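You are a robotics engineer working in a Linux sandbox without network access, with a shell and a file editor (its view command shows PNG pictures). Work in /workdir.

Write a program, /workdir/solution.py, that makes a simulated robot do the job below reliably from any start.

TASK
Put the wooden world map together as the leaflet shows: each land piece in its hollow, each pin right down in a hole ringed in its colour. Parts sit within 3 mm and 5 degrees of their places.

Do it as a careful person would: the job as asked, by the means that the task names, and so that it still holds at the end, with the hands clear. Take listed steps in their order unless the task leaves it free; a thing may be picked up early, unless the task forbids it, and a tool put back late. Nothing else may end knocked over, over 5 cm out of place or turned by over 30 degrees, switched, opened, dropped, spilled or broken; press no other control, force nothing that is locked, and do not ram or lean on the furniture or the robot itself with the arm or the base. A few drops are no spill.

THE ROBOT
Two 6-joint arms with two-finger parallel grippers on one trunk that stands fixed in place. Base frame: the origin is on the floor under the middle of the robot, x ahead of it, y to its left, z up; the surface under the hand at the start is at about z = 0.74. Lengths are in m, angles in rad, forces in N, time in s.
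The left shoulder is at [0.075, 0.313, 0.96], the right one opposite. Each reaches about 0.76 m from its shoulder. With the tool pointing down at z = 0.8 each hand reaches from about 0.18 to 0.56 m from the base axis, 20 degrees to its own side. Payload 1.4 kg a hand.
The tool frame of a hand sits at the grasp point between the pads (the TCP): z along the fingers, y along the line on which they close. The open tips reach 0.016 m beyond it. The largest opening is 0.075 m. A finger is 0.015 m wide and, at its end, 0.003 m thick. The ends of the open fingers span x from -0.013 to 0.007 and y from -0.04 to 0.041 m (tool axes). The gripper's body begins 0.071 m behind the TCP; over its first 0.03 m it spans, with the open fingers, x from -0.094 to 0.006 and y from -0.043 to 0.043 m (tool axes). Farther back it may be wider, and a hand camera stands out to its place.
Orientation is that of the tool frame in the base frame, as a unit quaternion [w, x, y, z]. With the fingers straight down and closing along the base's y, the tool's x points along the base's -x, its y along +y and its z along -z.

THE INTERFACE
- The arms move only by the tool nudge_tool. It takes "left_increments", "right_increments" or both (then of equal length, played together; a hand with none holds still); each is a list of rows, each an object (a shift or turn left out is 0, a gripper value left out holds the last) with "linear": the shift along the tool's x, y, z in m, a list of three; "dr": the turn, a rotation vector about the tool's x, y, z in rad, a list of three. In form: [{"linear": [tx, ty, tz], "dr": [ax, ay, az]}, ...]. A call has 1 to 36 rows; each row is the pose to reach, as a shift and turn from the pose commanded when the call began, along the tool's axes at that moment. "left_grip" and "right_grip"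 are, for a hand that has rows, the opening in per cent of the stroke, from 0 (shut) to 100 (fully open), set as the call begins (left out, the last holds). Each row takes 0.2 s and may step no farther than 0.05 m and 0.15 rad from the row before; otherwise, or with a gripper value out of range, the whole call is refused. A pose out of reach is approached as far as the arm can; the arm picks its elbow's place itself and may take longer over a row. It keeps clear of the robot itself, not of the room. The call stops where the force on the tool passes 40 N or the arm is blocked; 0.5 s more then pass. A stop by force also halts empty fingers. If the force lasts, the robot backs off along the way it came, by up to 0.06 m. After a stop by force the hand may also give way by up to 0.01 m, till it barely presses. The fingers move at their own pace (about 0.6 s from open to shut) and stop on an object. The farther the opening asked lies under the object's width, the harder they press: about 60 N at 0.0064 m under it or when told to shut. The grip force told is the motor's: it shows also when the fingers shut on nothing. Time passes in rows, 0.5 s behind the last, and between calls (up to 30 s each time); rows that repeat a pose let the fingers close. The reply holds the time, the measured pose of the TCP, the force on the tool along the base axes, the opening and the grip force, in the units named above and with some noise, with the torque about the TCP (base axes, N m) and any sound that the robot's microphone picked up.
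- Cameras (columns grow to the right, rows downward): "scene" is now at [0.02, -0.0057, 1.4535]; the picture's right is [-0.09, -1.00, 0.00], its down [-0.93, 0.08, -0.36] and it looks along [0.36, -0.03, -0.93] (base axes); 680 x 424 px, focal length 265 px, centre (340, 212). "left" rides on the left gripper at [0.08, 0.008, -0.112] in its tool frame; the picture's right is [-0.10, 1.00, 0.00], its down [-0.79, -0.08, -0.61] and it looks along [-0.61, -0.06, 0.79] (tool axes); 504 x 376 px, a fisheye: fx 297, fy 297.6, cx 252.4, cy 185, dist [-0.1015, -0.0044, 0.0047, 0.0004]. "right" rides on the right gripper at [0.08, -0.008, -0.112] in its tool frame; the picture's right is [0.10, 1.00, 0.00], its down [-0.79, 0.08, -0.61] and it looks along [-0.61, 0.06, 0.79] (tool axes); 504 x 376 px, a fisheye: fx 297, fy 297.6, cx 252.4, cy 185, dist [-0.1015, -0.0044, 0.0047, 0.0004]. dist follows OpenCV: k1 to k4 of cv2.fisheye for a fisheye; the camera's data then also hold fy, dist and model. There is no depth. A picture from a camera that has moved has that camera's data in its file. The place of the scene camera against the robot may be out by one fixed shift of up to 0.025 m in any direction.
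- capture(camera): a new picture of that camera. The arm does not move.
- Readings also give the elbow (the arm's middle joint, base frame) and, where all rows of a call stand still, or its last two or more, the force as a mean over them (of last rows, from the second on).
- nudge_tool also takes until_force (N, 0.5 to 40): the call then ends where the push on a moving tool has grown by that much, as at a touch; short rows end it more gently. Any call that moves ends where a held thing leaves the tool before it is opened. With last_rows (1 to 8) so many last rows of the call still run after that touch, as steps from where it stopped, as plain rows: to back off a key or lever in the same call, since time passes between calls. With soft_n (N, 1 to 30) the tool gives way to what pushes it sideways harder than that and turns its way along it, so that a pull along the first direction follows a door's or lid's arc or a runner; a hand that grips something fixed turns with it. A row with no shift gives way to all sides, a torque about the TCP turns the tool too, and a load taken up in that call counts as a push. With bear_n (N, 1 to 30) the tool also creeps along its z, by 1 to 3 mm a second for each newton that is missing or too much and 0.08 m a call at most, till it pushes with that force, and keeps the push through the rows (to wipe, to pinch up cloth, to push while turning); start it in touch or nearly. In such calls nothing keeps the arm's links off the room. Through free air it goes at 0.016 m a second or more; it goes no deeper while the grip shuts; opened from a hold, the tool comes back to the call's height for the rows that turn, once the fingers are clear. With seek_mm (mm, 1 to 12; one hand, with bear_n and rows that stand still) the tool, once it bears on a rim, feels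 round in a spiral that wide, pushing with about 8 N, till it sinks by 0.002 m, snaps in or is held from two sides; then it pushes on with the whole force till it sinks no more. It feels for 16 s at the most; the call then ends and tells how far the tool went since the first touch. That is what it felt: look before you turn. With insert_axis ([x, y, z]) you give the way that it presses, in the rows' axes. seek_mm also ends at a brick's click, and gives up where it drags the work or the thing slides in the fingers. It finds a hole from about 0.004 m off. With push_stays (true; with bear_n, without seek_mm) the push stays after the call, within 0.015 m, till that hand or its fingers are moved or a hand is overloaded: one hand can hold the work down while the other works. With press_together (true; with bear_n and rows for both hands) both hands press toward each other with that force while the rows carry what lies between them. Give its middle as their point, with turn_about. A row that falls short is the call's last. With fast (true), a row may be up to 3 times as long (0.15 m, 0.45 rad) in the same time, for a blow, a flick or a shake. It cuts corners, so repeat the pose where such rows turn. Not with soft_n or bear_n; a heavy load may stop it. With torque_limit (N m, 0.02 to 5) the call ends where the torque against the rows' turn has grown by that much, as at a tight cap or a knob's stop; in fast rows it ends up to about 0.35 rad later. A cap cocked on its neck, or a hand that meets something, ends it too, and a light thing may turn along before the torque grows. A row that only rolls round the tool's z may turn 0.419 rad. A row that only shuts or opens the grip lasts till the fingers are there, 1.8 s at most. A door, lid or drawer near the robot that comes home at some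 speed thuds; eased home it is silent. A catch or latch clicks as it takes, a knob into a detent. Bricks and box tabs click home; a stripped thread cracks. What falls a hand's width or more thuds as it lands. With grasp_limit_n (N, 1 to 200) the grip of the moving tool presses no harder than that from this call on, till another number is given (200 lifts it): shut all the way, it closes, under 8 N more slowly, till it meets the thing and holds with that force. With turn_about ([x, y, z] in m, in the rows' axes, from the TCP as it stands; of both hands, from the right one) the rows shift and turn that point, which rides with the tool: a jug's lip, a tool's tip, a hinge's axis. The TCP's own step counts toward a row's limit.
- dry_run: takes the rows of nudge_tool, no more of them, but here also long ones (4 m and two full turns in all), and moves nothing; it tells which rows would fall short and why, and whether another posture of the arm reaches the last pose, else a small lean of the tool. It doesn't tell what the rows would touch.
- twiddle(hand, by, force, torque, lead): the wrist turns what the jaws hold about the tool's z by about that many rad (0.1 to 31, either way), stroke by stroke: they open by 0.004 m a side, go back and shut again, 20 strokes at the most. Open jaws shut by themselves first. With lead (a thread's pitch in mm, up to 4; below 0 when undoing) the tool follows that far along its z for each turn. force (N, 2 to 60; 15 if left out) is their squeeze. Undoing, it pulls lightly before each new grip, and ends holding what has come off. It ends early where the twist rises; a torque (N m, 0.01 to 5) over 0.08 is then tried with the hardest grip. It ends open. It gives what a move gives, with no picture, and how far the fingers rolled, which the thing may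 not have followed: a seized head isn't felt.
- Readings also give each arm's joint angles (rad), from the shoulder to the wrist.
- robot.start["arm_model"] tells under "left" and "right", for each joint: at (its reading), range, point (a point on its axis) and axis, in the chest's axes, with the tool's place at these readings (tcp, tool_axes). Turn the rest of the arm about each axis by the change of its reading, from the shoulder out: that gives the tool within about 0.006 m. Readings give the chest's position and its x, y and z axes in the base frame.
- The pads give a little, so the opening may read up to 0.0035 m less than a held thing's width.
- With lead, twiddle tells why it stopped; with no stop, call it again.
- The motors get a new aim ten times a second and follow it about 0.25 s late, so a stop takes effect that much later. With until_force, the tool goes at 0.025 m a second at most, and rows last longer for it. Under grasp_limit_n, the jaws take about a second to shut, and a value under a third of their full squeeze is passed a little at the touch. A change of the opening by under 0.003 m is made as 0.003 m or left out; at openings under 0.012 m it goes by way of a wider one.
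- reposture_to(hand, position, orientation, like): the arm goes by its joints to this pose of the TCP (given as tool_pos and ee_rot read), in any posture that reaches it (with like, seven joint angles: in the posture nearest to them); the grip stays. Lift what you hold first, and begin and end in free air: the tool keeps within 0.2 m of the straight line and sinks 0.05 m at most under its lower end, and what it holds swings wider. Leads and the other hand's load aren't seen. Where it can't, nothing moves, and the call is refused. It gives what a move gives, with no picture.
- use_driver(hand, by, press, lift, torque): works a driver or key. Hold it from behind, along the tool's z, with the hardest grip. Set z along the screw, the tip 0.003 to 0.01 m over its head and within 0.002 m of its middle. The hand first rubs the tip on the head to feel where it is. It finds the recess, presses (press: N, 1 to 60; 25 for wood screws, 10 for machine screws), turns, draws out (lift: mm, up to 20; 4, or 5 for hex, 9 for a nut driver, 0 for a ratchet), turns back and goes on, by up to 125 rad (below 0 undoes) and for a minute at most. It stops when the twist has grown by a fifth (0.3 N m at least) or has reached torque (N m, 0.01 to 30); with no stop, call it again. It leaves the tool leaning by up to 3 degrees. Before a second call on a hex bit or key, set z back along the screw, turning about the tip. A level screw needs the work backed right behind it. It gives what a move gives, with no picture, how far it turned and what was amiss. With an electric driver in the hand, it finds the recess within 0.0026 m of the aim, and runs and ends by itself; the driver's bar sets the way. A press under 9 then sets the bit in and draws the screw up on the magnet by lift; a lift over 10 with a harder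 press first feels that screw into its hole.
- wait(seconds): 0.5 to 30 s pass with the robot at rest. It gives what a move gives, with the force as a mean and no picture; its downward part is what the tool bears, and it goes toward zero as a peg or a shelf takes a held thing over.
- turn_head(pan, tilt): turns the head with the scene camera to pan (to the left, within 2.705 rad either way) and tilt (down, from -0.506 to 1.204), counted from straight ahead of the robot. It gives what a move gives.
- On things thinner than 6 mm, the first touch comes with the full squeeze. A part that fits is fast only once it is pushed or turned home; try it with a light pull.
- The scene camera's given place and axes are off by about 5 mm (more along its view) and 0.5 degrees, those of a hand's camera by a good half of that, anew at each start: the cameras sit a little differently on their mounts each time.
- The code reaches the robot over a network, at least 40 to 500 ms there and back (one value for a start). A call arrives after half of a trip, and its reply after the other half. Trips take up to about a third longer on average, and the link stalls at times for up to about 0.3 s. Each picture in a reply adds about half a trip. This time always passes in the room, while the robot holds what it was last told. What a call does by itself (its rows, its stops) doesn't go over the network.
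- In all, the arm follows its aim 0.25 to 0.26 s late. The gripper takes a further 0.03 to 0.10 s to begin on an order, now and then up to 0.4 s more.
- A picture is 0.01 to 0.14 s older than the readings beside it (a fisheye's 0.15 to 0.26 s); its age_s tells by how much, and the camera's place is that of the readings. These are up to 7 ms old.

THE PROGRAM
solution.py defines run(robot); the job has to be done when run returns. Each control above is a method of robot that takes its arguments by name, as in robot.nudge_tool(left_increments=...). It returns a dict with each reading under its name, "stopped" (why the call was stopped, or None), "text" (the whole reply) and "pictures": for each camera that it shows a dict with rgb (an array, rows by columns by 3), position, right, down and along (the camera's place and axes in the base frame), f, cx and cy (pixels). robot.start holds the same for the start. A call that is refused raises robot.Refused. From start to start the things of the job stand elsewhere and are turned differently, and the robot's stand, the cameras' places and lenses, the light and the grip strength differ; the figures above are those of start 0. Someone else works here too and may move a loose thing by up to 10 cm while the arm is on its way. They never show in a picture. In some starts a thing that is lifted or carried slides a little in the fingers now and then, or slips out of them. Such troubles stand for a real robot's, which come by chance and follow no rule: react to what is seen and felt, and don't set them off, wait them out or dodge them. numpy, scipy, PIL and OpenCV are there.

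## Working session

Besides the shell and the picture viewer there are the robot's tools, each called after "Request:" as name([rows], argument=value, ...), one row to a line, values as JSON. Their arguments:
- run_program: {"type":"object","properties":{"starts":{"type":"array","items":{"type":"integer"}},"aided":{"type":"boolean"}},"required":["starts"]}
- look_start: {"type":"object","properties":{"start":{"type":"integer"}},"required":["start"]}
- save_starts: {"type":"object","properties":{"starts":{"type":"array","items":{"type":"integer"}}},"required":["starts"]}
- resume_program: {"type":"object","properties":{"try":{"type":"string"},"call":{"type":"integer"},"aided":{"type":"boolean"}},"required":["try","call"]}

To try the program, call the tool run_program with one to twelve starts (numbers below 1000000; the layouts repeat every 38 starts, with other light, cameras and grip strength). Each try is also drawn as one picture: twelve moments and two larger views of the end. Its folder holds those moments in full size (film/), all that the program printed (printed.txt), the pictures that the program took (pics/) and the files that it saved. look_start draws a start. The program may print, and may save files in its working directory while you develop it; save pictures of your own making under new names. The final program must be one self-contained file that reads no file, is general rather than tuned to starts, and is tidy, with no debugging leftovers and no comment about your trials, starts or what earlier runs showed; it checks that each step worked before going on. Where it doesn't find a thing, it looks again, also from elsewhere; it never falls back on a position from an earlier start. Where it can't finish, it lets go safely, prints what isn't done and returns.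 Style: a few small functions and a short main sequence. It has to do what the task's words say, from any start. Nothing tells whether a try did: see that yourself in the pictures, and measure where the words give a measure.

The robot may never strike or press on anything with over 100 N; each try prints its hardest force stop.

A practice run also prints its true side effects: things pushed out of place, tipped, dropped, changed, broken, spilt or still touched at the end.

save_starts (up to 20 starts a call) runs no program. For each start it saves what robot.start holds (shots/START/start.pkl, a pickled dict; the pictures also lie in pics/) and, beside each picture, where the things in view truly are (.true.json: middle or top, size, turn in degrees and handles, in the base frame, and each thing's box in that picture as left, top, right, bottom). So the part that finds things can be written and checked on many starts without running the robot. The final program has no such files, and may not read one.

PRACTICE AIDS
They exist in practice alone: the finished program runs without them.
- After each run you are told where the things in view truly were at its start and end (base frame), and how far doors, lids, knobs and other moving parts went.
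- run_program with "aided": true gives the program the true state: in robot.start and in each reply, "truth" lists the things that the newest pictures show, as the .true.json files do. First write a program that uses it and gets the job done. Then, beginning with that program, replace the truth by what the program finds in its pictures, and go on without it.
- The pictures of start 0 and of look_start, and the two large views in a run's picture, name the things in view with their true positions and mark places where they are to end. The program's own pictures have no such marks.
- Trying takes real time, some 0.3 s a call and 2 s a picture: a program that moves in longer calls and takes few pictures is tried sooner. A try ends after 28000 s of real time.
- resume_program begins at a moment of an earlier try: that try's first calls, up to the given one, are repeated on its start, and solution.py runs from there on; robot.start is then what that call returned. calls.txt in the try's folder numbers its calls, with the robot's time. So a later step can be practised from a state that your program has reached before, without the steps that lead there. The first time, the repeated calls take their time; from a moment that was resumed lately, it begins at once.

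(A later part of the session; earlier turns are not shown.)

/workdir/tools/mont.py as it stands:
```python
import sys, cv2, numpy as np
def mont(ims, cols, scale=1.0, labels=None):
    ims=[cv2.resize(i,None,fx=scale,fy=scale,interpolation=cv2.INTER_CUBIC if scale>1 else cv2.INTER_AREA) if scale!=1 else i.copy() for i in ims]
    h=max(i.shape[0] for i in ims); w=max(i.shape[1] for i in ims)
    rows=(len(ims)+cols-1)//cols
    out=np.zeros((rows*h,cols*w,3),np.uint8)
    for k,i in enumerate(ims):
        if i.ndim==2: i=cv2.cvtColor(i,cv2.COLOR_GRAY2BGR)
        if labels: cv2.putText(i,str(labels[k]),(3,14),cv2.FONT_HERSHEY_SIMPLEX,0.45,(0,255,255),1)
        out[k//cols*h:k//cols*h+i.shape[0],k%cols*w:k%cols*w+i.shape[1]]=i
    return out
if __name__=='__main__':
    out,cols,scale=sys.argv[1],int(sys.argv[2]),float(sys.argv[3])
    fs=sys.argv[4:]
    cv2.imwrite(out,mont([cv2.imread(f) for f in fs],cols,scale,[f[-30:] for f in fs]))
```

Request:
run_program(starts=[114,115,116,117,118,119,120,121,122,123,124,125], aided=true)

```text
start 114: the program ran to its end; ended at 16 s after 8 calls; force stops 0; side effects: none; picture: runs/010_start114/film.png
truly, at the start (base frame, m): map board middle [0.381, -0.069, 0.749], turned -86.0 degrees; north america piece middle [0.271, 0.289, 0.756], turned -88.0 degrees; south america piece middle [0.314, 0.43, 0.747], turned 88.0 degrees; greenland piece middle [0.434, 0.226, 0.747], turned 136.0 degrees; africa piece middle [0.442, -0.41, 0.756], turned -102.0 degrees; europe piece middle [0.541, -0.574, 0.747], turned 114.0 degrees; asia piece middle [0.283, -0.436, 0.756], turned -84.0 degrees; australia piece middle [0.673, -0.391, 0.747], turned 46.0 degrees; blue map pin middle [0.515, 0.307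, 0.761], turned -56.0 degrees; green map pin middle [0.535, 0.277, 0.761], turned -56.0 degrees; blue map pin middle [0.545, 0.327, 0.761], turned -56.0 degrees; green map pin middle [0.565, 0.298, 0.761], turned -56.0 degrees; map leaflet middle [0.642, -0.064, 0.873], turned -85.0 degrees
truly, at the end (base frame, m): map board middle [0.381, -0.069, 0.749], turned -86.0 degrees; north america piece middle [0.271, 0.289, 0.756], turned -88.0 degrees; south america piece middle [0.314, 0.43, 0.747], turned 88.0 degrees; greenland piece middle [0.434, 0.226, 0.747], turned 136.0 degrees; africa piece middle [0.442, -0.41, 0.756], turned -102.0 degrees; europe piece middle [0.541, -0.574, 0.747], turned 114.0 degrees; asia piece middle [0.283, -0.436, 0.756], turned -84.0 degrees; australia piece middle [0.673, -0.391, 0.747], turned 46.0 degrees; blue map pin middle [0.515, 0.307, 0.761], turned -56.0 degrees; green map pin middle [0.535, 0.277, 0.761], turned -56.0 degrees; red map pin middle [0.556, 0.248, 0.761], turned -56.0 degrees; yellow map pin middle [0.576, 0.218, 0.761], turned -56.0 degrees; blue map pin middle [0.545, 0.327, 0.761], turned -56.0 degrees; green map pin middle [0.565, 0.298, 0.761], turned -56.0 degrees; red map pin middle [0.585, 0.268, 0.761], turned -56.0 degrees; yellow map pin middle [0.606, 0.238, 0.761], turned -56.0 degrees

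start 115: the program ran to its end; ended at 16 s after 8 calls; force stops 0; side effects: none; picture: runs/010_start115/film.png
truly, at the start (base frame, m): map board middle [0.382, -0.115, 0.749], turned -96.0 degrees; north america piece middle [0.374, 0.226, 0.756], turned -100.0 degrees; south america piece middle [0.497, 0.358, 0.747], turned -55.0 degrees; greenland piece middle [0.47, 0.168, 0.747], turned 130.0 degrees; africa piece middle [0.42, -0.442, 0.756], turned -77.0 degrees; europe piece middle [0.488, -0.606, 0.747], turned 161.0 degrees; asia piece middle [0.252, -0.447, 0.756], turned -88.0 degrees; australia piece middle [0.534, -0.442, 0.747], turned 180.0 degrees; blue map pin middle [0.556, 0.234, 0.761], turned -62.0 degrees; green map pin middle [0.573, 0.202, 0.761], turned -62.0 degrees; red map pin middle [0.59, 0.171, 0.761], turned -62.0 degrees; yellow map pin middle [0.607, 0.139, 0.761], turned -62.0 degrees; blue map pin middle [0.587, 0.251, 0.761], turned -62.0 degrees; green map pin middle [0.604, 0.219, 0.761], turned -62.0 degrees; red map pin middle [0.621, 0.188, 0.761], turned -62.0 degrees; yellow map pin middle [0.639, 0.156, 0.761], turned -62.0 degrees
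truly, at the end (base frame, m): map board middle [0.382, -0.115, 0.749], turned -96.0 degrees; north america piece middle [0.374, 0.226, 0.756], turned -100.0 degrees; south america piece middle [0.497, 0.358, 0.747], turned -55.0 degrees; greenland piece middle [0.47, 0.168, 0.747], turned 130.0 degrees; africa piece middle [0.42, -0.442, 0.756], turned -77.0 degrees; europe piece middle [0.488, -0.606, 0.747], turned 161.0 degrees; asia piece middle [0.252, -0.447, 0.756], turned -88.0 degrees; australia piece middle [0.534, -0.442, 0.747], turned 180.0 degrees; blue map pin middle [0.556, 0.234, 0.761], turned -62.0 degrees; green map pin middle [0.573, 0.202, 0.761], turned -62.0 degrees; red map pin middle [0.59, 0.171, 0.761], turned -62.0 degrees; yellow map pin middle [0.607, 0.139, 0.761], turned -62.0 degrees; blue map pin middle [0.587, 0.251, 0.761], turned -62.0 degrees; green map pin middle [0.604, 0.219, 0.761], turned -62.0 degrees; red map pin middle [0.621, 0.188, 0.761], turned -62.0 degrees; yellow map pin middle [0.639, 0.156, 0.761], turned -62.0 degrees

start 116: the program ran to its end; ended at 15 s after 8 calls; force stops 0; side effects: none; picture: runs/010_start116/film.png
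truly, at the start (base frame, m): map board middle [0.391, -0.034, 0.749], turned -89.0 degrees; north america piece middle [0.344, 0.33, 0.756], turned -86.0 degrees; south america piece middle [0.499, 0.463, 0.747], turned 71.0 degrees; greenland piece middle [0.445, 0.301, 0.747], turned -91.0 degrees; africa piece middle [0.432, -0.359, 0.756], turned -92.0 degrees; europe piece middle [0.572, -0.516, 0.747], turned 2.0 degrees; asia piece middle [0.278, -0.387, 0.756], turned -105.0 degrees; australia piece middle [0.537, -0.384, 0.747], turned 20.0 degrees; blue map pin middle [0.534, 0.349, 0.761], turned -73.0 degrees; green map pin middle [0.545, 0.314, 0.761], turned -73.0 degrees; red map pin middle [0.556, 0.28, 0.761], turned -73.0 degrees; yellow map pin middle [0.566, 0.245, 0.761], turned -73.0 degrees; blue map pin middle [0.569, 0.359, 0.761], turned -73.0 degrees; green map pin middle [0.579, 0.325, 0.761], turned -73.0 degrees; red map pin middle [0.59, 0.29, 0.761], turned -73.0 degrees; yellow map pin middle [0.601, 0.256, 0.761], turned -73.0 degrees
truly, at the end (base frame, m): map board middle [0.391, -0.034, 0.749], turned -89.0 degrees; north america piece middle [0.344, 0.33, 0.756], turned -86.0 degrees; south america piece middle [0.499, 0.463, 0.747], turned 71.0 degrees; greenland piece middle [0.445, 0.301, 0.747], turned -91.0 degrees; africa piece middle [0.432, -0.359, 0.756], turned -92.0 degrees; europe piece middle [0.572, -0.516, 0.747], turned 2.0 degrees; asia piece middle [0.278, -0.387, 0.756], turned -105.0 degrees; australia piece middle [0.537, -0.384, 0.747], turned 20.0 degrees; blue map pin middle [0.534, 0.349, 0.761], turned -73.0 degrees; green map pin middle [0.545, 0.314, 0.761], turned -73.0 degrees; red map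 pin middle [0.556, 0.28, 0.761], turned -73.0 degrees; blue map pin middle [0.569, 0.359, 0.761], turned -73.0 degrees; green map pin middle [0.579, 0.325, 0.761], turned -73.0 degrees; red map pin middle [0.59, 0.29, 0.761], turned -73.0 degrees; yellow map pin middle [0.601, 0.256, 0.761], turned -73.0 degrees

start 117: the program ran to its end; ended at 15 s after 8 calls; force stops 0; side effects: none; picture: runs/010_start117/film.png
truly, at the start (base frame, m): map board middle [0.375, -0.157, 0.749], turned -90.0 degrees; north america piece middle [0.252, 0.213, 0.756], turned -76.0 degrees; south america piece middle [0.38, 0.259, 0.747], turned -170.0 degrees; greenland piece middle [0.35, 0.14, 0.747], turned -81.0 degrees; africa piece middle [0.46, -0.46, 0.756], turned 3.0 degrees; europe piece middle [0.523, -0.593, 0.747], turned 138.0 degrees; asia piece middle [0.286, -0.58, 0.756], turned -107.0 degrees; australia piece middle [0.628, -0.423, 0.747], turned -169.0 degrees; blue map pin middle [0.549, 0.241, 0.761], turned -127.0 degrees; green map pin middle [0.527, 0.212, 0.761], turned -127.0 degrees; red map pin middle [0.505, 0.183, 0.761], turned -127.0 degrees; yellow map pin middle [0.483, 0.155, 0.761], turned -127.0 degrees; blue map pin middle [0.577, 0.219, 0.761], turned -127.0 degrees; green map pin middle [0.556, 0.19, 0.761], turned -127.0 degrees; red map pin middle [0.534, 0.162, 0.761], turned -127.0 degrees; yellow map pin middle [0.512, 0.133, 0.761], turned -127.0 degrees
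truly, at the end (base frame, m): map board middle [0.375, -0.157, 0.749], turned -90.0 degrees; north america piece middle [0.252, 0.213, 0.756], turned -76.0 degrees; south america piece middle [0.38, 0.259, 0.747], turned -170.0 degrees; greenland piece middle [0.35, 0.14, 0.747], turned -81.0 degrees; africa piece middle [0.46, -0.46, 0.756], turned 3.0 degrees; europe piece middle [0.523, -0.593, 0.747], turned 138.0 degrees; asia piece middle [0.286, -0.58, 0.756], turned -107.0 degrees; australia piece middle [0.628, -0.423, 0.747], turned -169.0 degrees; blue map pin middle [0.549, 0.241, 0.761], turned -127.0 degrees; green map pin middle [0.527, 0.212, 0.761], turned -127.0 degrees; red map pin middle [0.505, 0.183, 0.761], turned -127.0 degrees; yellow map pin middle [0.483, 0.155, 0.761], turned -127.0 degrees; blue map pin middle [0.577, 0.219, 0.761], turned -127.0 degrees; green map pin middle [0.556, 0.19, 0.761], turned -127.0 degrees; red map pin middle [0.534, 0.162, 0.761], turned -127.0 degrees; yellow map pin middle [0.512, 0.133, 0.761], turned -127.0 degrees

start 118: the program ran to its end; ended at 18 s after 8 calls; force stops 0; side effects: none; picture: runs/010_start118/film.png
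truly, at the start (base frame, m): map board middle [0.342, 0.015, 0.749], turned -83.0 degrees; north america piece middle [0.247, 0.386, 0.756], turned -68.0 degrees; south america piece middle [0.358, 0.515, 0.747], turned 19.0 degrees; greenland piece middle [0.503, 0.236, 0.747], turned 168.0 degrees; africa piece middle [0.56, -0.172, 0.756], turned -171.0 degrees; europe piece middle [0.55, -0.363, 0.747], turned 93.0 degrees; asia piece middle [0.348, -0.351, 0.756], turned -112.0 degrees; australia piece middle [0.647, -0.328, 0.747], turned -39.0 degrees; blue map pin middle [0.467, 0.454, 0.761], turned -90.0 degrees; green map pin middle [0.466, 0.418, 0.761], turned -90.0 degrees; red map pin middle [0.466, 0.382, 0.761], turned -90.0 degrees; yellow map pin middle [0.466, 0.346, 0.761], turned -90.0 degrees; blue map pin middle [0.503, 0.453, 0.761], turned -90.0 degrees; green map pin middle [0.502, 0.417, 0.761], turned -90.0 degrees; red map pin middle [0.502, 0.381, 0.761], turned -90.0 degrees; yellow map pin middle [0.502, 0.345, 0.761], turned -90.0 degrees
truly, at the end (base frame, m): map board middle [0.342, 0.015, 0.749], turned -83.0 degrees; north america piece middle [0.247, 0.386, 0.756], turned -68.0 degrees; south america piece middle [0.358, 0.515, 0.747], turned 19.0 degrees; greenland piece middle [0.503, 0.236, 0.747], turned 168.0 degrees; africa piece middle [0.56, -0.172, 0.756], turned -171.0 degrees; europe piece middle [0.55, -0.363, 0.747], turned 93.0 degrees; asia piece middle [0.348, -0.351, 0.756], turned -112.0 degrees; australia piece middle [0.647, -0.328, 0.747], turned -39.0 degrees; blue map pin middle [0.467, 0.454, 0.761], turned -90.0 degrees; green map pin middle [0.466, 0.418, 0.761], turned -90.0 degrees; red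 map pin middle [0.466, 0.382, 0.761], turned -90.0 degrees; yellow map pin middle [0.466, 0.346, 0.761], turned -90.0 degrees; blue map pin middle [0.503, 0.453, 0.761], turned -90.0 degrees; green map pin middle [0.502, 0.417, 0.761], turned -90.0 degrees; red map pin middle [0.502, 0.381, 0.761], turned -90.0 degrees; yellow map pin middle [0.502, 0.345, 0.761], turned -90.0 degrees

start 119: the program ran to its end; ended at 18 s after 8 calls; force stops 0; side effects: none; picture: runs/010_start119/film.png
truly, at the start (base frame, m): map board middle [0.342, -0.15, 0.749], turned -82.0 degrees; north america piece middle [0.219, 0.218, 0.756], turned -84.0 degrees; south america piece middle [0.37, 0.272, 0.747], turned 85.0 degrees; greenland piece middle [0.409, 0.165, 0.747], turned 172.0 degrees; africa piece middle [0.425, -0.468, 0.756], turned -68.0 degrees; europe piece middle [0.624, -0.47, 0.747], turned 95.0 degrees; asia piece middle [0.286, -0.515, 0.756], turned -91.0 degrees; australia piece middle [0.535, -0.525, 0.747], turned -174.0 degrees; blue map pin middle [0.528, 0.234, 0.761], turned -111.0 degrees; green map pin middle [0.515, 0.2, 0.761], turned -111.0 degrees; red map pin middle [0.502, 0.166, 0.761], turned -111.0 degrees; yellow map pin middle [0.489, 0.133, 0.761], turned -111.0 degrees; blue map pin middle [0.562, 0.22, 0.761], turned -111.0 degrees; green map pin middle [0.548, 0.187, 0.761], turned -111.0 degrees; red map pin middle [0.535, 0.153, 0.761], turned -111.0 degrees; yellow map pin middle [0.522, 0.12, 0.761], turned -111.0 degrees
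truly, at the end (base frame, m): map board middle [0.342, -0.15, 0.749], turned -82.0 degrees; north america piece middle [0.219, 0.218, 0.756], turned -84.0 degrees; south america piece middle [0.37, 0.272, 0.747], turned 85.0 degrees; greenland piece middle [0.409, 0.165, 0.747], turned 172.0 degrees; africa piece middle [0.425, -0.468, 0.756], turned -68.0 degrees; europe piece middle [0.624, -0.47, 0.747], turned 95.0 degrees; asia piece middle [0.286, -0.515, 0.756], turned -91.0 degrees; australia piece middle [0.535, -0.525, 0.747], turned -174.0 degrees; blue map pin middle [0.528, 0.234, 0.761], turned -111.0 degrees; green map pin middle [0.515, 0.2, 0.761], turned -111.0 degrees; red map pin middle [0.502, 0.166, 0.761], turned -111.0 degrees; yellow map pin middle [0.489, 0.133, 0.761], turned -111.0 degrees; blue map pin middle [0.562, 0.22, 0.761], turned -111.0 degrees; green map pin middle [0.548, 0.187, 0.761], turned -111.0 degrees; red map pin middle [0.535, 0.153, 0.761], turned -111.0 degrees; yellow map pin middle [0.522, 0.12, 0.761], turned -111.0 degrees

start 120: the program ran to its end; ended at 17 s after 8 calls; force stops 0; side effects: none; picture: runs/010_start120/film.png
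truly, at the start (base frame, m): map board middle [0.325, -0.128, 0.749], turned -93.0 degrees; north america piece middle [0.282, 0.222, 0.756], turned -88.0 degrees; south america piece middle [0.261, 0.348, 0.747], turned 108.0 degrees; greenland piece middle [0.42, 0.219, 0.747], turned -59.0 degrees; africa piece middle [0.417, -0.45, 0.756], turned -94.0 degrees; europe piece middle [0.473, -0.607, 0.747], turned 12.0 degrees; asia piece middle [0.251, -0.48, 0.756], turned -91.0 degrees; australia piece middle [0.562, -0.38, 0.747], turned -10.0 degrees; blue map pin middle [0.548, 0.294, 0.761], turned -114.0 degrees; green map pin middle [0.534, 0.262, 0.761], turned -114.0 degrees; yellow map pin middle [0.504, 0.196, 0.761], turned -114.0 degrees; map leaflet middle [0.66, -0.114, 0.873], turned -89.0 degrees; pin holder middle [0.543, 0.238, 0.749], turned -114.0 degrees
truly, at the end (base frame, m): map board middle [0.325, -0.128, 0.749], turned -93.0 degrees; north america piece middle [0.282, 0.222, 0.756], turned -88.0 degrees; south america piece middle [0.261, 0.348, 0.747], turned 108.0 degrees; greenland piece middle [0.42, 0.219, 0.747], turned -59.0 degrees; africa piece middle [0.417, -0.45, 0.756], turned -94.0 degrees; europe piece middle [0.473, -0.607, 0.747], turned 12.0 degrees; asia piece middle [0.251, -0.48, 0.756], turned -91.0 degrees; australia piece middle [0.562, -0.38, 0.747], turned -10.0 degrees; blue map pin middle [0.548, 0.294, 0.761], turned -114.0 degrees; green map pin middle [0.534, 0.262, 0.761], turned -114.0 degrees; red map pin middle [0.519, 0.229, 0.761], turned -114.0 degrees; yellow map pin middle [0.504, 0.196, 0.761], turned -114.0 degrees; blue map pin middle [0.581, 0.28, 0.761], turned -114.0 degrees;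 green map pin middle [0.567, 0.247, 0.761], turned -114.0 degrees; red map pin middle [0.552, 0.214, 0.761], turned -114.0 degrees

start 121: the program ran to its end; ended at 16 s after 8 calls; force stops 0; side effects: none; picture: runs/010_start121/film.png
truly, at the start (base frame, m): map board middle [0.374, -0.057, 0.749], turned -94.0 degrees; north america piece middle [0.311, 0.27, 0.756], turned -92.0 degrees; south america piece middle [0.435, 0.315, 0.747], turned -82.0 degrees; greenland piece middle [0.46, 0.23, 0.747], turned -18.0 degrees; africa piece middle [0.44, -0.436, 0.756], turned 77.0 degrees; europe piece middle [0.306, -0.572, 0.747], turned 14.0 degrees; asia piece middle [0.259, -0.423, 0.756], turned -101.0 degrees; australia piece middle [0.564, -0.355, 0.747], turned 0.0 degrees; blue map pin middle [0.566, 0.309, 0.761], turned -103.0 degrees; green map pin middle [0.558, 0.274, 0.761], turned -103.0 degrees; red map pin middle [0.55, 0.239, 0.761], turned -103.0 degrees; yellow map pin middle [0.542, 0.204, 0.761], turned -103.0 degrees; blue map pin middle [0.601, 0.301, 0.761], turned -103.0 degrees; green map pin middle [0.593, 0.266, 0.761], turned -103.0 degrees; red map pin middle [0.585, 0.231, 0.761], turned -103.0 degrees; yellow map pin middle [0.627, 0.199, 0.746], turned -94.0 degrees
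truly, at the end (base frame, m): map board middle [0.374, -0.057, 0.749], turned -94.0 degrees; north america piece middle [0.311, 0.27, 0.756], turned -92.0 degrees; south america piece middle [0.435, 0.315, 0.747], turned -82.0 degrees; greenland piece middle [0.46, 0.23, 0.747], turned -18.0 degrees; africa piece middle [0.44, -0.436, 0.756], turned 77.0 degrees; europe piece middle [0.306, -0.572, 0.747], turned 14.0 degrees; asia piece middle [0.259, -0.423, 0.756], turned -101.0 degrees; australia piece middle [0.564, -0.355, 0.747], turned 0.0 degrees; blue map pin middle [0.566, 0.309, 0.761], turned -103.0 degrees; green map pin middle [0.558, 0.274, 0.761], turned -103.0 degrees; red map pin middle [0.55, 0.239, 0.761], turned -103.0 degrees; yellow map pin middle [0.542, 0.204, 0.761], turned -103.0 degrees; blue map pin middle [0.601, 0.301, 0.761], turned -103.0 degrees; green map pin middle [0.593, 0.266, 0.761], turned -103.0 degrees; red map pin middle [0.585, 0.231, 0.761], turned -103.0 degrees; yellow map pin middle [0.627, 0.199, 0.746], turned -94.0 degrees

start 122: the program ran to its end; ended at 16 s after 8 calls; force stops 0; side effects: none; picture: runs/010_start122/film.png
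truly, at the start (base frame, m): map board middle [0.38, -0.101, 0.749], turned -83.0 degrees; north america piece middle [0.227, 0.218, 0.756], turned -71.0 degrees; south america piece middle [0.355, 0.431, 0.747], turned 122.0 degrees; greenland piece middle [0.364, 0.212, 0.747], turned 115.0 degrees; africa piece middle [0.435, -0.41, 0.756], turned 77.0 degrees; europe piece middle [0.482, -0.523, 0.747], turned -88.0 degrees; asia piece middle [0.298, -0.5, 0.756], turned -81.0 degrees; australia piece middle [0.577, -0.445, 0.747], turned 12.0 degrees; blue map pin middle [0.358, 0.287, 0.746], turned 3.0 degrees; green map pin middle [0.54, 0.242, 0.761], turned -85.0 degrees; red map pin middle [0.543, 0.206, 0.761], turned -85.0 degrees; yellow map pin middle [0.545, 0.17, 0.761], turned -85.0 degrees; blue map pin middle [0.572, 0.281, 0.761], turned -85.0 degrees; green map pin middle [0.575, 0.245, 0.761], turned -85.0 degrees; red map pin middle [0.578, 0.209, 0.761], turned -85.0 degrees; yellow map pin middle [0.581, 0.173, 0.761], turned -85.0 degrees
truly, at the end (base frame, m): map board middle [0.38, -0.101, 0.749], turned -83.0 degrees; north america piece middle [0.227, 0.218, 0.756], turned -71.0 degrees; south america piece middle [0.355, 0.431, 0.747], turned 122.0 degrees; greenland piece middle [0.364, 0.212, 0.747], turned 115.0 degrees; africa piece middle [0.435, -0.41, 0.756], turned 77.0 degrees; europe piece middle [0.482, -0.523, 0.747], turned -88.0 degrees; asia piece middle [0.298, -0.5, 0.756], turned -81.0 degrees; australia piece middle [0.577, -0.445, 0.747], turned 12.0 degrees; blue map pin middle [0.358, 0.287, 0.746], turned 3.0 degrees; green map pin middle [0.54, 0.242, 0.761], turned -85.0 degrees; red map pin middle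 [0.543, 0.206, 0.761], turned -85.0 degrees; yellow map pin middle [0.545, 0.17, 0.761], turned -85.0 degrees; blue map pin middle [0.572, 0.281, 0.761], turned -85.0 degrees; green map pin middle [0.575, 0.245, 0.761], turned -85.0 degrees; red map pin middle [0.578, 0.209, 0.761], turned -85.0 degrees; yellow map pin middle [0.581, 0.173, 0.761], turned -85.0 degrees

start 123: the program ran to its end; ended at 16 s after 8 calls; force stops 0; side effects: none; picture: runs/010_start123/film.png
truly, at the start (base frame, m): map board middle [0.362, -0.128, 0.749], turned -93.0 degrees; north america piece middle [0.244, 0.256, 0.756], turned -93.0 degrees; south america piece middle [0.333, 0.38, 0.747], turned -101.0 degrees; greenland piece middle [0.405, 0.214, 0.747], turned 130.0 degrees; africa piece middle [0.364, -0.435, 0.756], turned -76.0 degrees; europe piece middle [0.546, -0.539, 0.747], turned -155.0 degrees; asia piece middle [0.229, -0.484, 0.756], turned -92.0 degrees; australia piece middle [0.533, -0.451, 0.747], turned -116.0 degrees; blue map pin middle [0.518, 0.252, 0.761], turned -82.0 degrees; green map pin middle [0.523, 0.216, 0.761], turned -82.0 degrees; red map pin middle [0.528, 0.181, 0.761], turned -82.0 degrees; yellow map pin middle [0.509, 0.148, 0.746], turned 6.0 degrees; blue map pin middle [0.554, 0.257, 0.761], turned -82.0 degrees; green map pin middle [0.559, 0.221, 0.761], turned -82.0 degrees; red map pin middle [0.564, 0.186, 0.761], turned -82.0 degrees; map leaflet middle [0.637, -0.143, 0.873], turned -98.0 degrees
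truly, at the end (base frame, m): map board middle [0.362, -0.128, 0.749], turned -93.0 degrees; north america piece middle [0.244, 0.256, 0.756], turned -93.0 degrees; south america piece middle [0.333, 0.38, 0.747], turned -101.0 degrees; greenland piece middle [0.405, 0.214, 0.747], turned 130.0 degrees; africa piece middle [0.364, -0.435, 0.756], turned -76.0 degrees; europe piece middle [0.546, -0.539, 0.747], turned -155.0 degrees; asia piece middle [0.229, -0.484, 0.756], turned -92.0 degrees; australia piece middle [0.533, -0.451, 0.747], turned -116.0 degrees; yellow map pin middle [0.509, 0.148, 0.746], turned 6.0 degrees; blue map pin middle [0.554, 0.257, 0.761], turned -82.0 degrees

start 124: the program ran to its end; ended at 16 s after 8 calls; force stops 0; side effects: none; picture: runs/010_start124/film.png
truly, at the start (base frame, m): map board middle [0.336, -0.155, 0.749], turned -91.0 degrees; north america piece middle [0.214, 0.189, 0.756], turned -101.0 degrees; south america piece middle [0.296, 0.328, 0.747], turned 86.0 degrees; greenland piece middle [0.333, 0.188, 0.747], turned -55.0 degrees; africa piece middle [0.436, -0.459, 0.756], turned -69.0 degrees; europe piece middle [0.325, -0.635, 0.747], turned -177.0 degrees; asia piece middle [0.196, -0.543, 0.756], turned -86.0 degrees; australia piece middle [0.558, -0.549, 0.747], turned 101.0 degrees; blue map pin middle [0.459, 0.259, 0.761], turned -99.0 degrees; green map pin middle [0.454, 0.223, 0.761], turned -99.0 degrees; red map pin middle [0.448, 0.188, 0.761], turned -99.0 degrees; yellow map pin middle [0.443, 0.152, 0.761], turned -99.0 degrees; blue map pin middle [0.495, 0.253, 0.761], turned -99.0 degrees; green map pin middle [0.489, 0.218, 0.761], turned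 -99.0 degrees; red map pin middle [0.484, 0.182, 0.761], turned -99.0 degrees; yellow map pin middle [0.478, 0.147, 0.761], turned -99.0 degrees
truly, at the end (base frame, m): map board middle [0.336, -0.155, 0.749], turned -91.0 degrees; north america piece middle [0.214, 0.189, 0.756], turned -101.0 degrees; south america piece middle [0.296, 0.328, 0.747], turned 86.0 degrees; greenland piece middle [0.333, 0.188, 0.747], turned -55.0 degrees; africa piece middle [0.436, -0.459, 0.756], turned -69.0 degrees; europe piece middle [0.325, -0.635, 0.747], turned -177.0 degrees; asia piece middle [0.196, -0.543, 0.756], turned -86.0 degrees; australia piece middle [0.558, -0.549, 0.747], turned 101.0 degrees; blue map pin middle [0.459, 0.259, 0.761], turned -99.0 degrees; green map pin middle [0.454, 0.223, 0.761], turned -99.0 degrees; red map pin middle [0.448, 0.188, 0.761], turned -99.0 degrees; yellow map pin middle [0.443, 0.152, 0.761], turned -99.0 degrees; blue map pin middle [0.495, 0.253, 0.761], turned -99.0 degrees; green map pin middle [0.489, 0.218, 0.761], turned -99.0 degrees; red map pin middle [0.484, 0.182, 0.761], turned -99.0 degrees; yellow map pin middle [0.478, 0.147, 0.761], turned -99.0 degrees

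start 125: the program ran to its end; ended at 20 s after 8 calls; force stops 0; side effects: none; picture: runs/010_start125/film.png
truly, at the start (base frame, m): map board middle [0.338, -0.024, 0.749], turned 89.0 degrees; north america piece middle [0.263, 0.328, 0.756], turned -83.0 degrees; south america piece middle [0.416, 0.387, 0.747], turned -116.0 degrees; greenland piece middle [0.394, 0.269, 0.747], turned 121.0 degrees; africa piece middle [0.425, -0.332, 0.756], turned -91.0 degrees; europe piece middle [0.518, -0.503, 0.747], turned 142.0 degrees; asia piece middle [0.276, -0.388, 0.756], turned -92.0 degrees; australia piece middle [0.556, -0.4, 0.747], turned 126.0 degrees; blue map pin middle [0.524, 0.282, 0.761], turned -73.0 degrees; map leaflet middle [0.666, -0.104, 0.873], turned -76.0 degrees
truly, at the end (base frame, m): map board middle [0.338, -0.024, 0.749], turned 89.0 degrees; north america piece middle [0.263, 0.328, 0.756], turned -83.0 degrees; south america piece middle [0.416, 0.387, 0.747], turned -116.0 degrees; greenland piece middle [0.394, 0.269, 0.747], turned 121.0 degrees; africa piece middle [0.425, -0.332, 0.756], turned -91.0 degrees; europe piece middle [0.518, -0.503, 0.747], turned 142.0 degrees; asia piece middle [0.276, -0.388, 0.756], turned -92.0 degrees; australia piece middle [0.556, -0.4, 0.747], turned 126.0 degrees; blue map pin middle [0.524, 0.282, 0.761], turned -73.0 degrees
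```

```bash
cd /workdir && ls runs/010_start114 runs/010_start114/pics && python tools/mont.py v/m.png 3 1.0 runs/010_start11[4-9]/pics/002_scene.png
```

```text
runs/010_start114:
calls.txt
film
film.png
pics
printed.txt
solution.py

runs/010_start114/pics:
000_left.json
000_left.png
000_right.json
000_right.png
000_scene.json
000_scene.png
005_scene.json
005_scene.png
007_scene.json
007_scene.png
009_scene.json
009_scene.png[ WARN:0@0.017] global loadsave.cpp:275 findDecoder imread_('runs/010_start11[4-9]/pics/002_scene.png'): can't open/read file: check file path/integrity
Traceback (most recent call last):
  File "/workdir/tools/mont.py", line 15, in <module>
    cv2.imwrite(out,mont([cv2.imread(f) for f in fs],cols,scale,[f[-30:] for f in fs]))
                    ~~~~^^^^^^^^^^^^^^^^^^^^^^^^^^^^^^^^^^^^^^^^^^^^^^^^^^^^^^^^^^^^^^
  File "/workdir/tools/mont.py", line 3, in mont
    ims=[cv2.resize(i,None,fx=scale,fy=scale,interpolation=cv2.INTER_CUBIC if scale>1 else cv2.INTER_AREA) if scale!=1 else i.copy() for i in ims]
                                                                                                                            ^^^^^^
AttributeError: 'NoneType' object has no attribute 'copy'
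```

```bash
cd /workdir && cat runs/010_start114/printed.txt | head; python tools/mont.py v/m.png 3 1.0 runs/010_start11[4-9]/pics/005_scene.png; ls runs/010_start114/
```

```text
calls.txt
film
film.png
pics
printed.txt
solution.py
```

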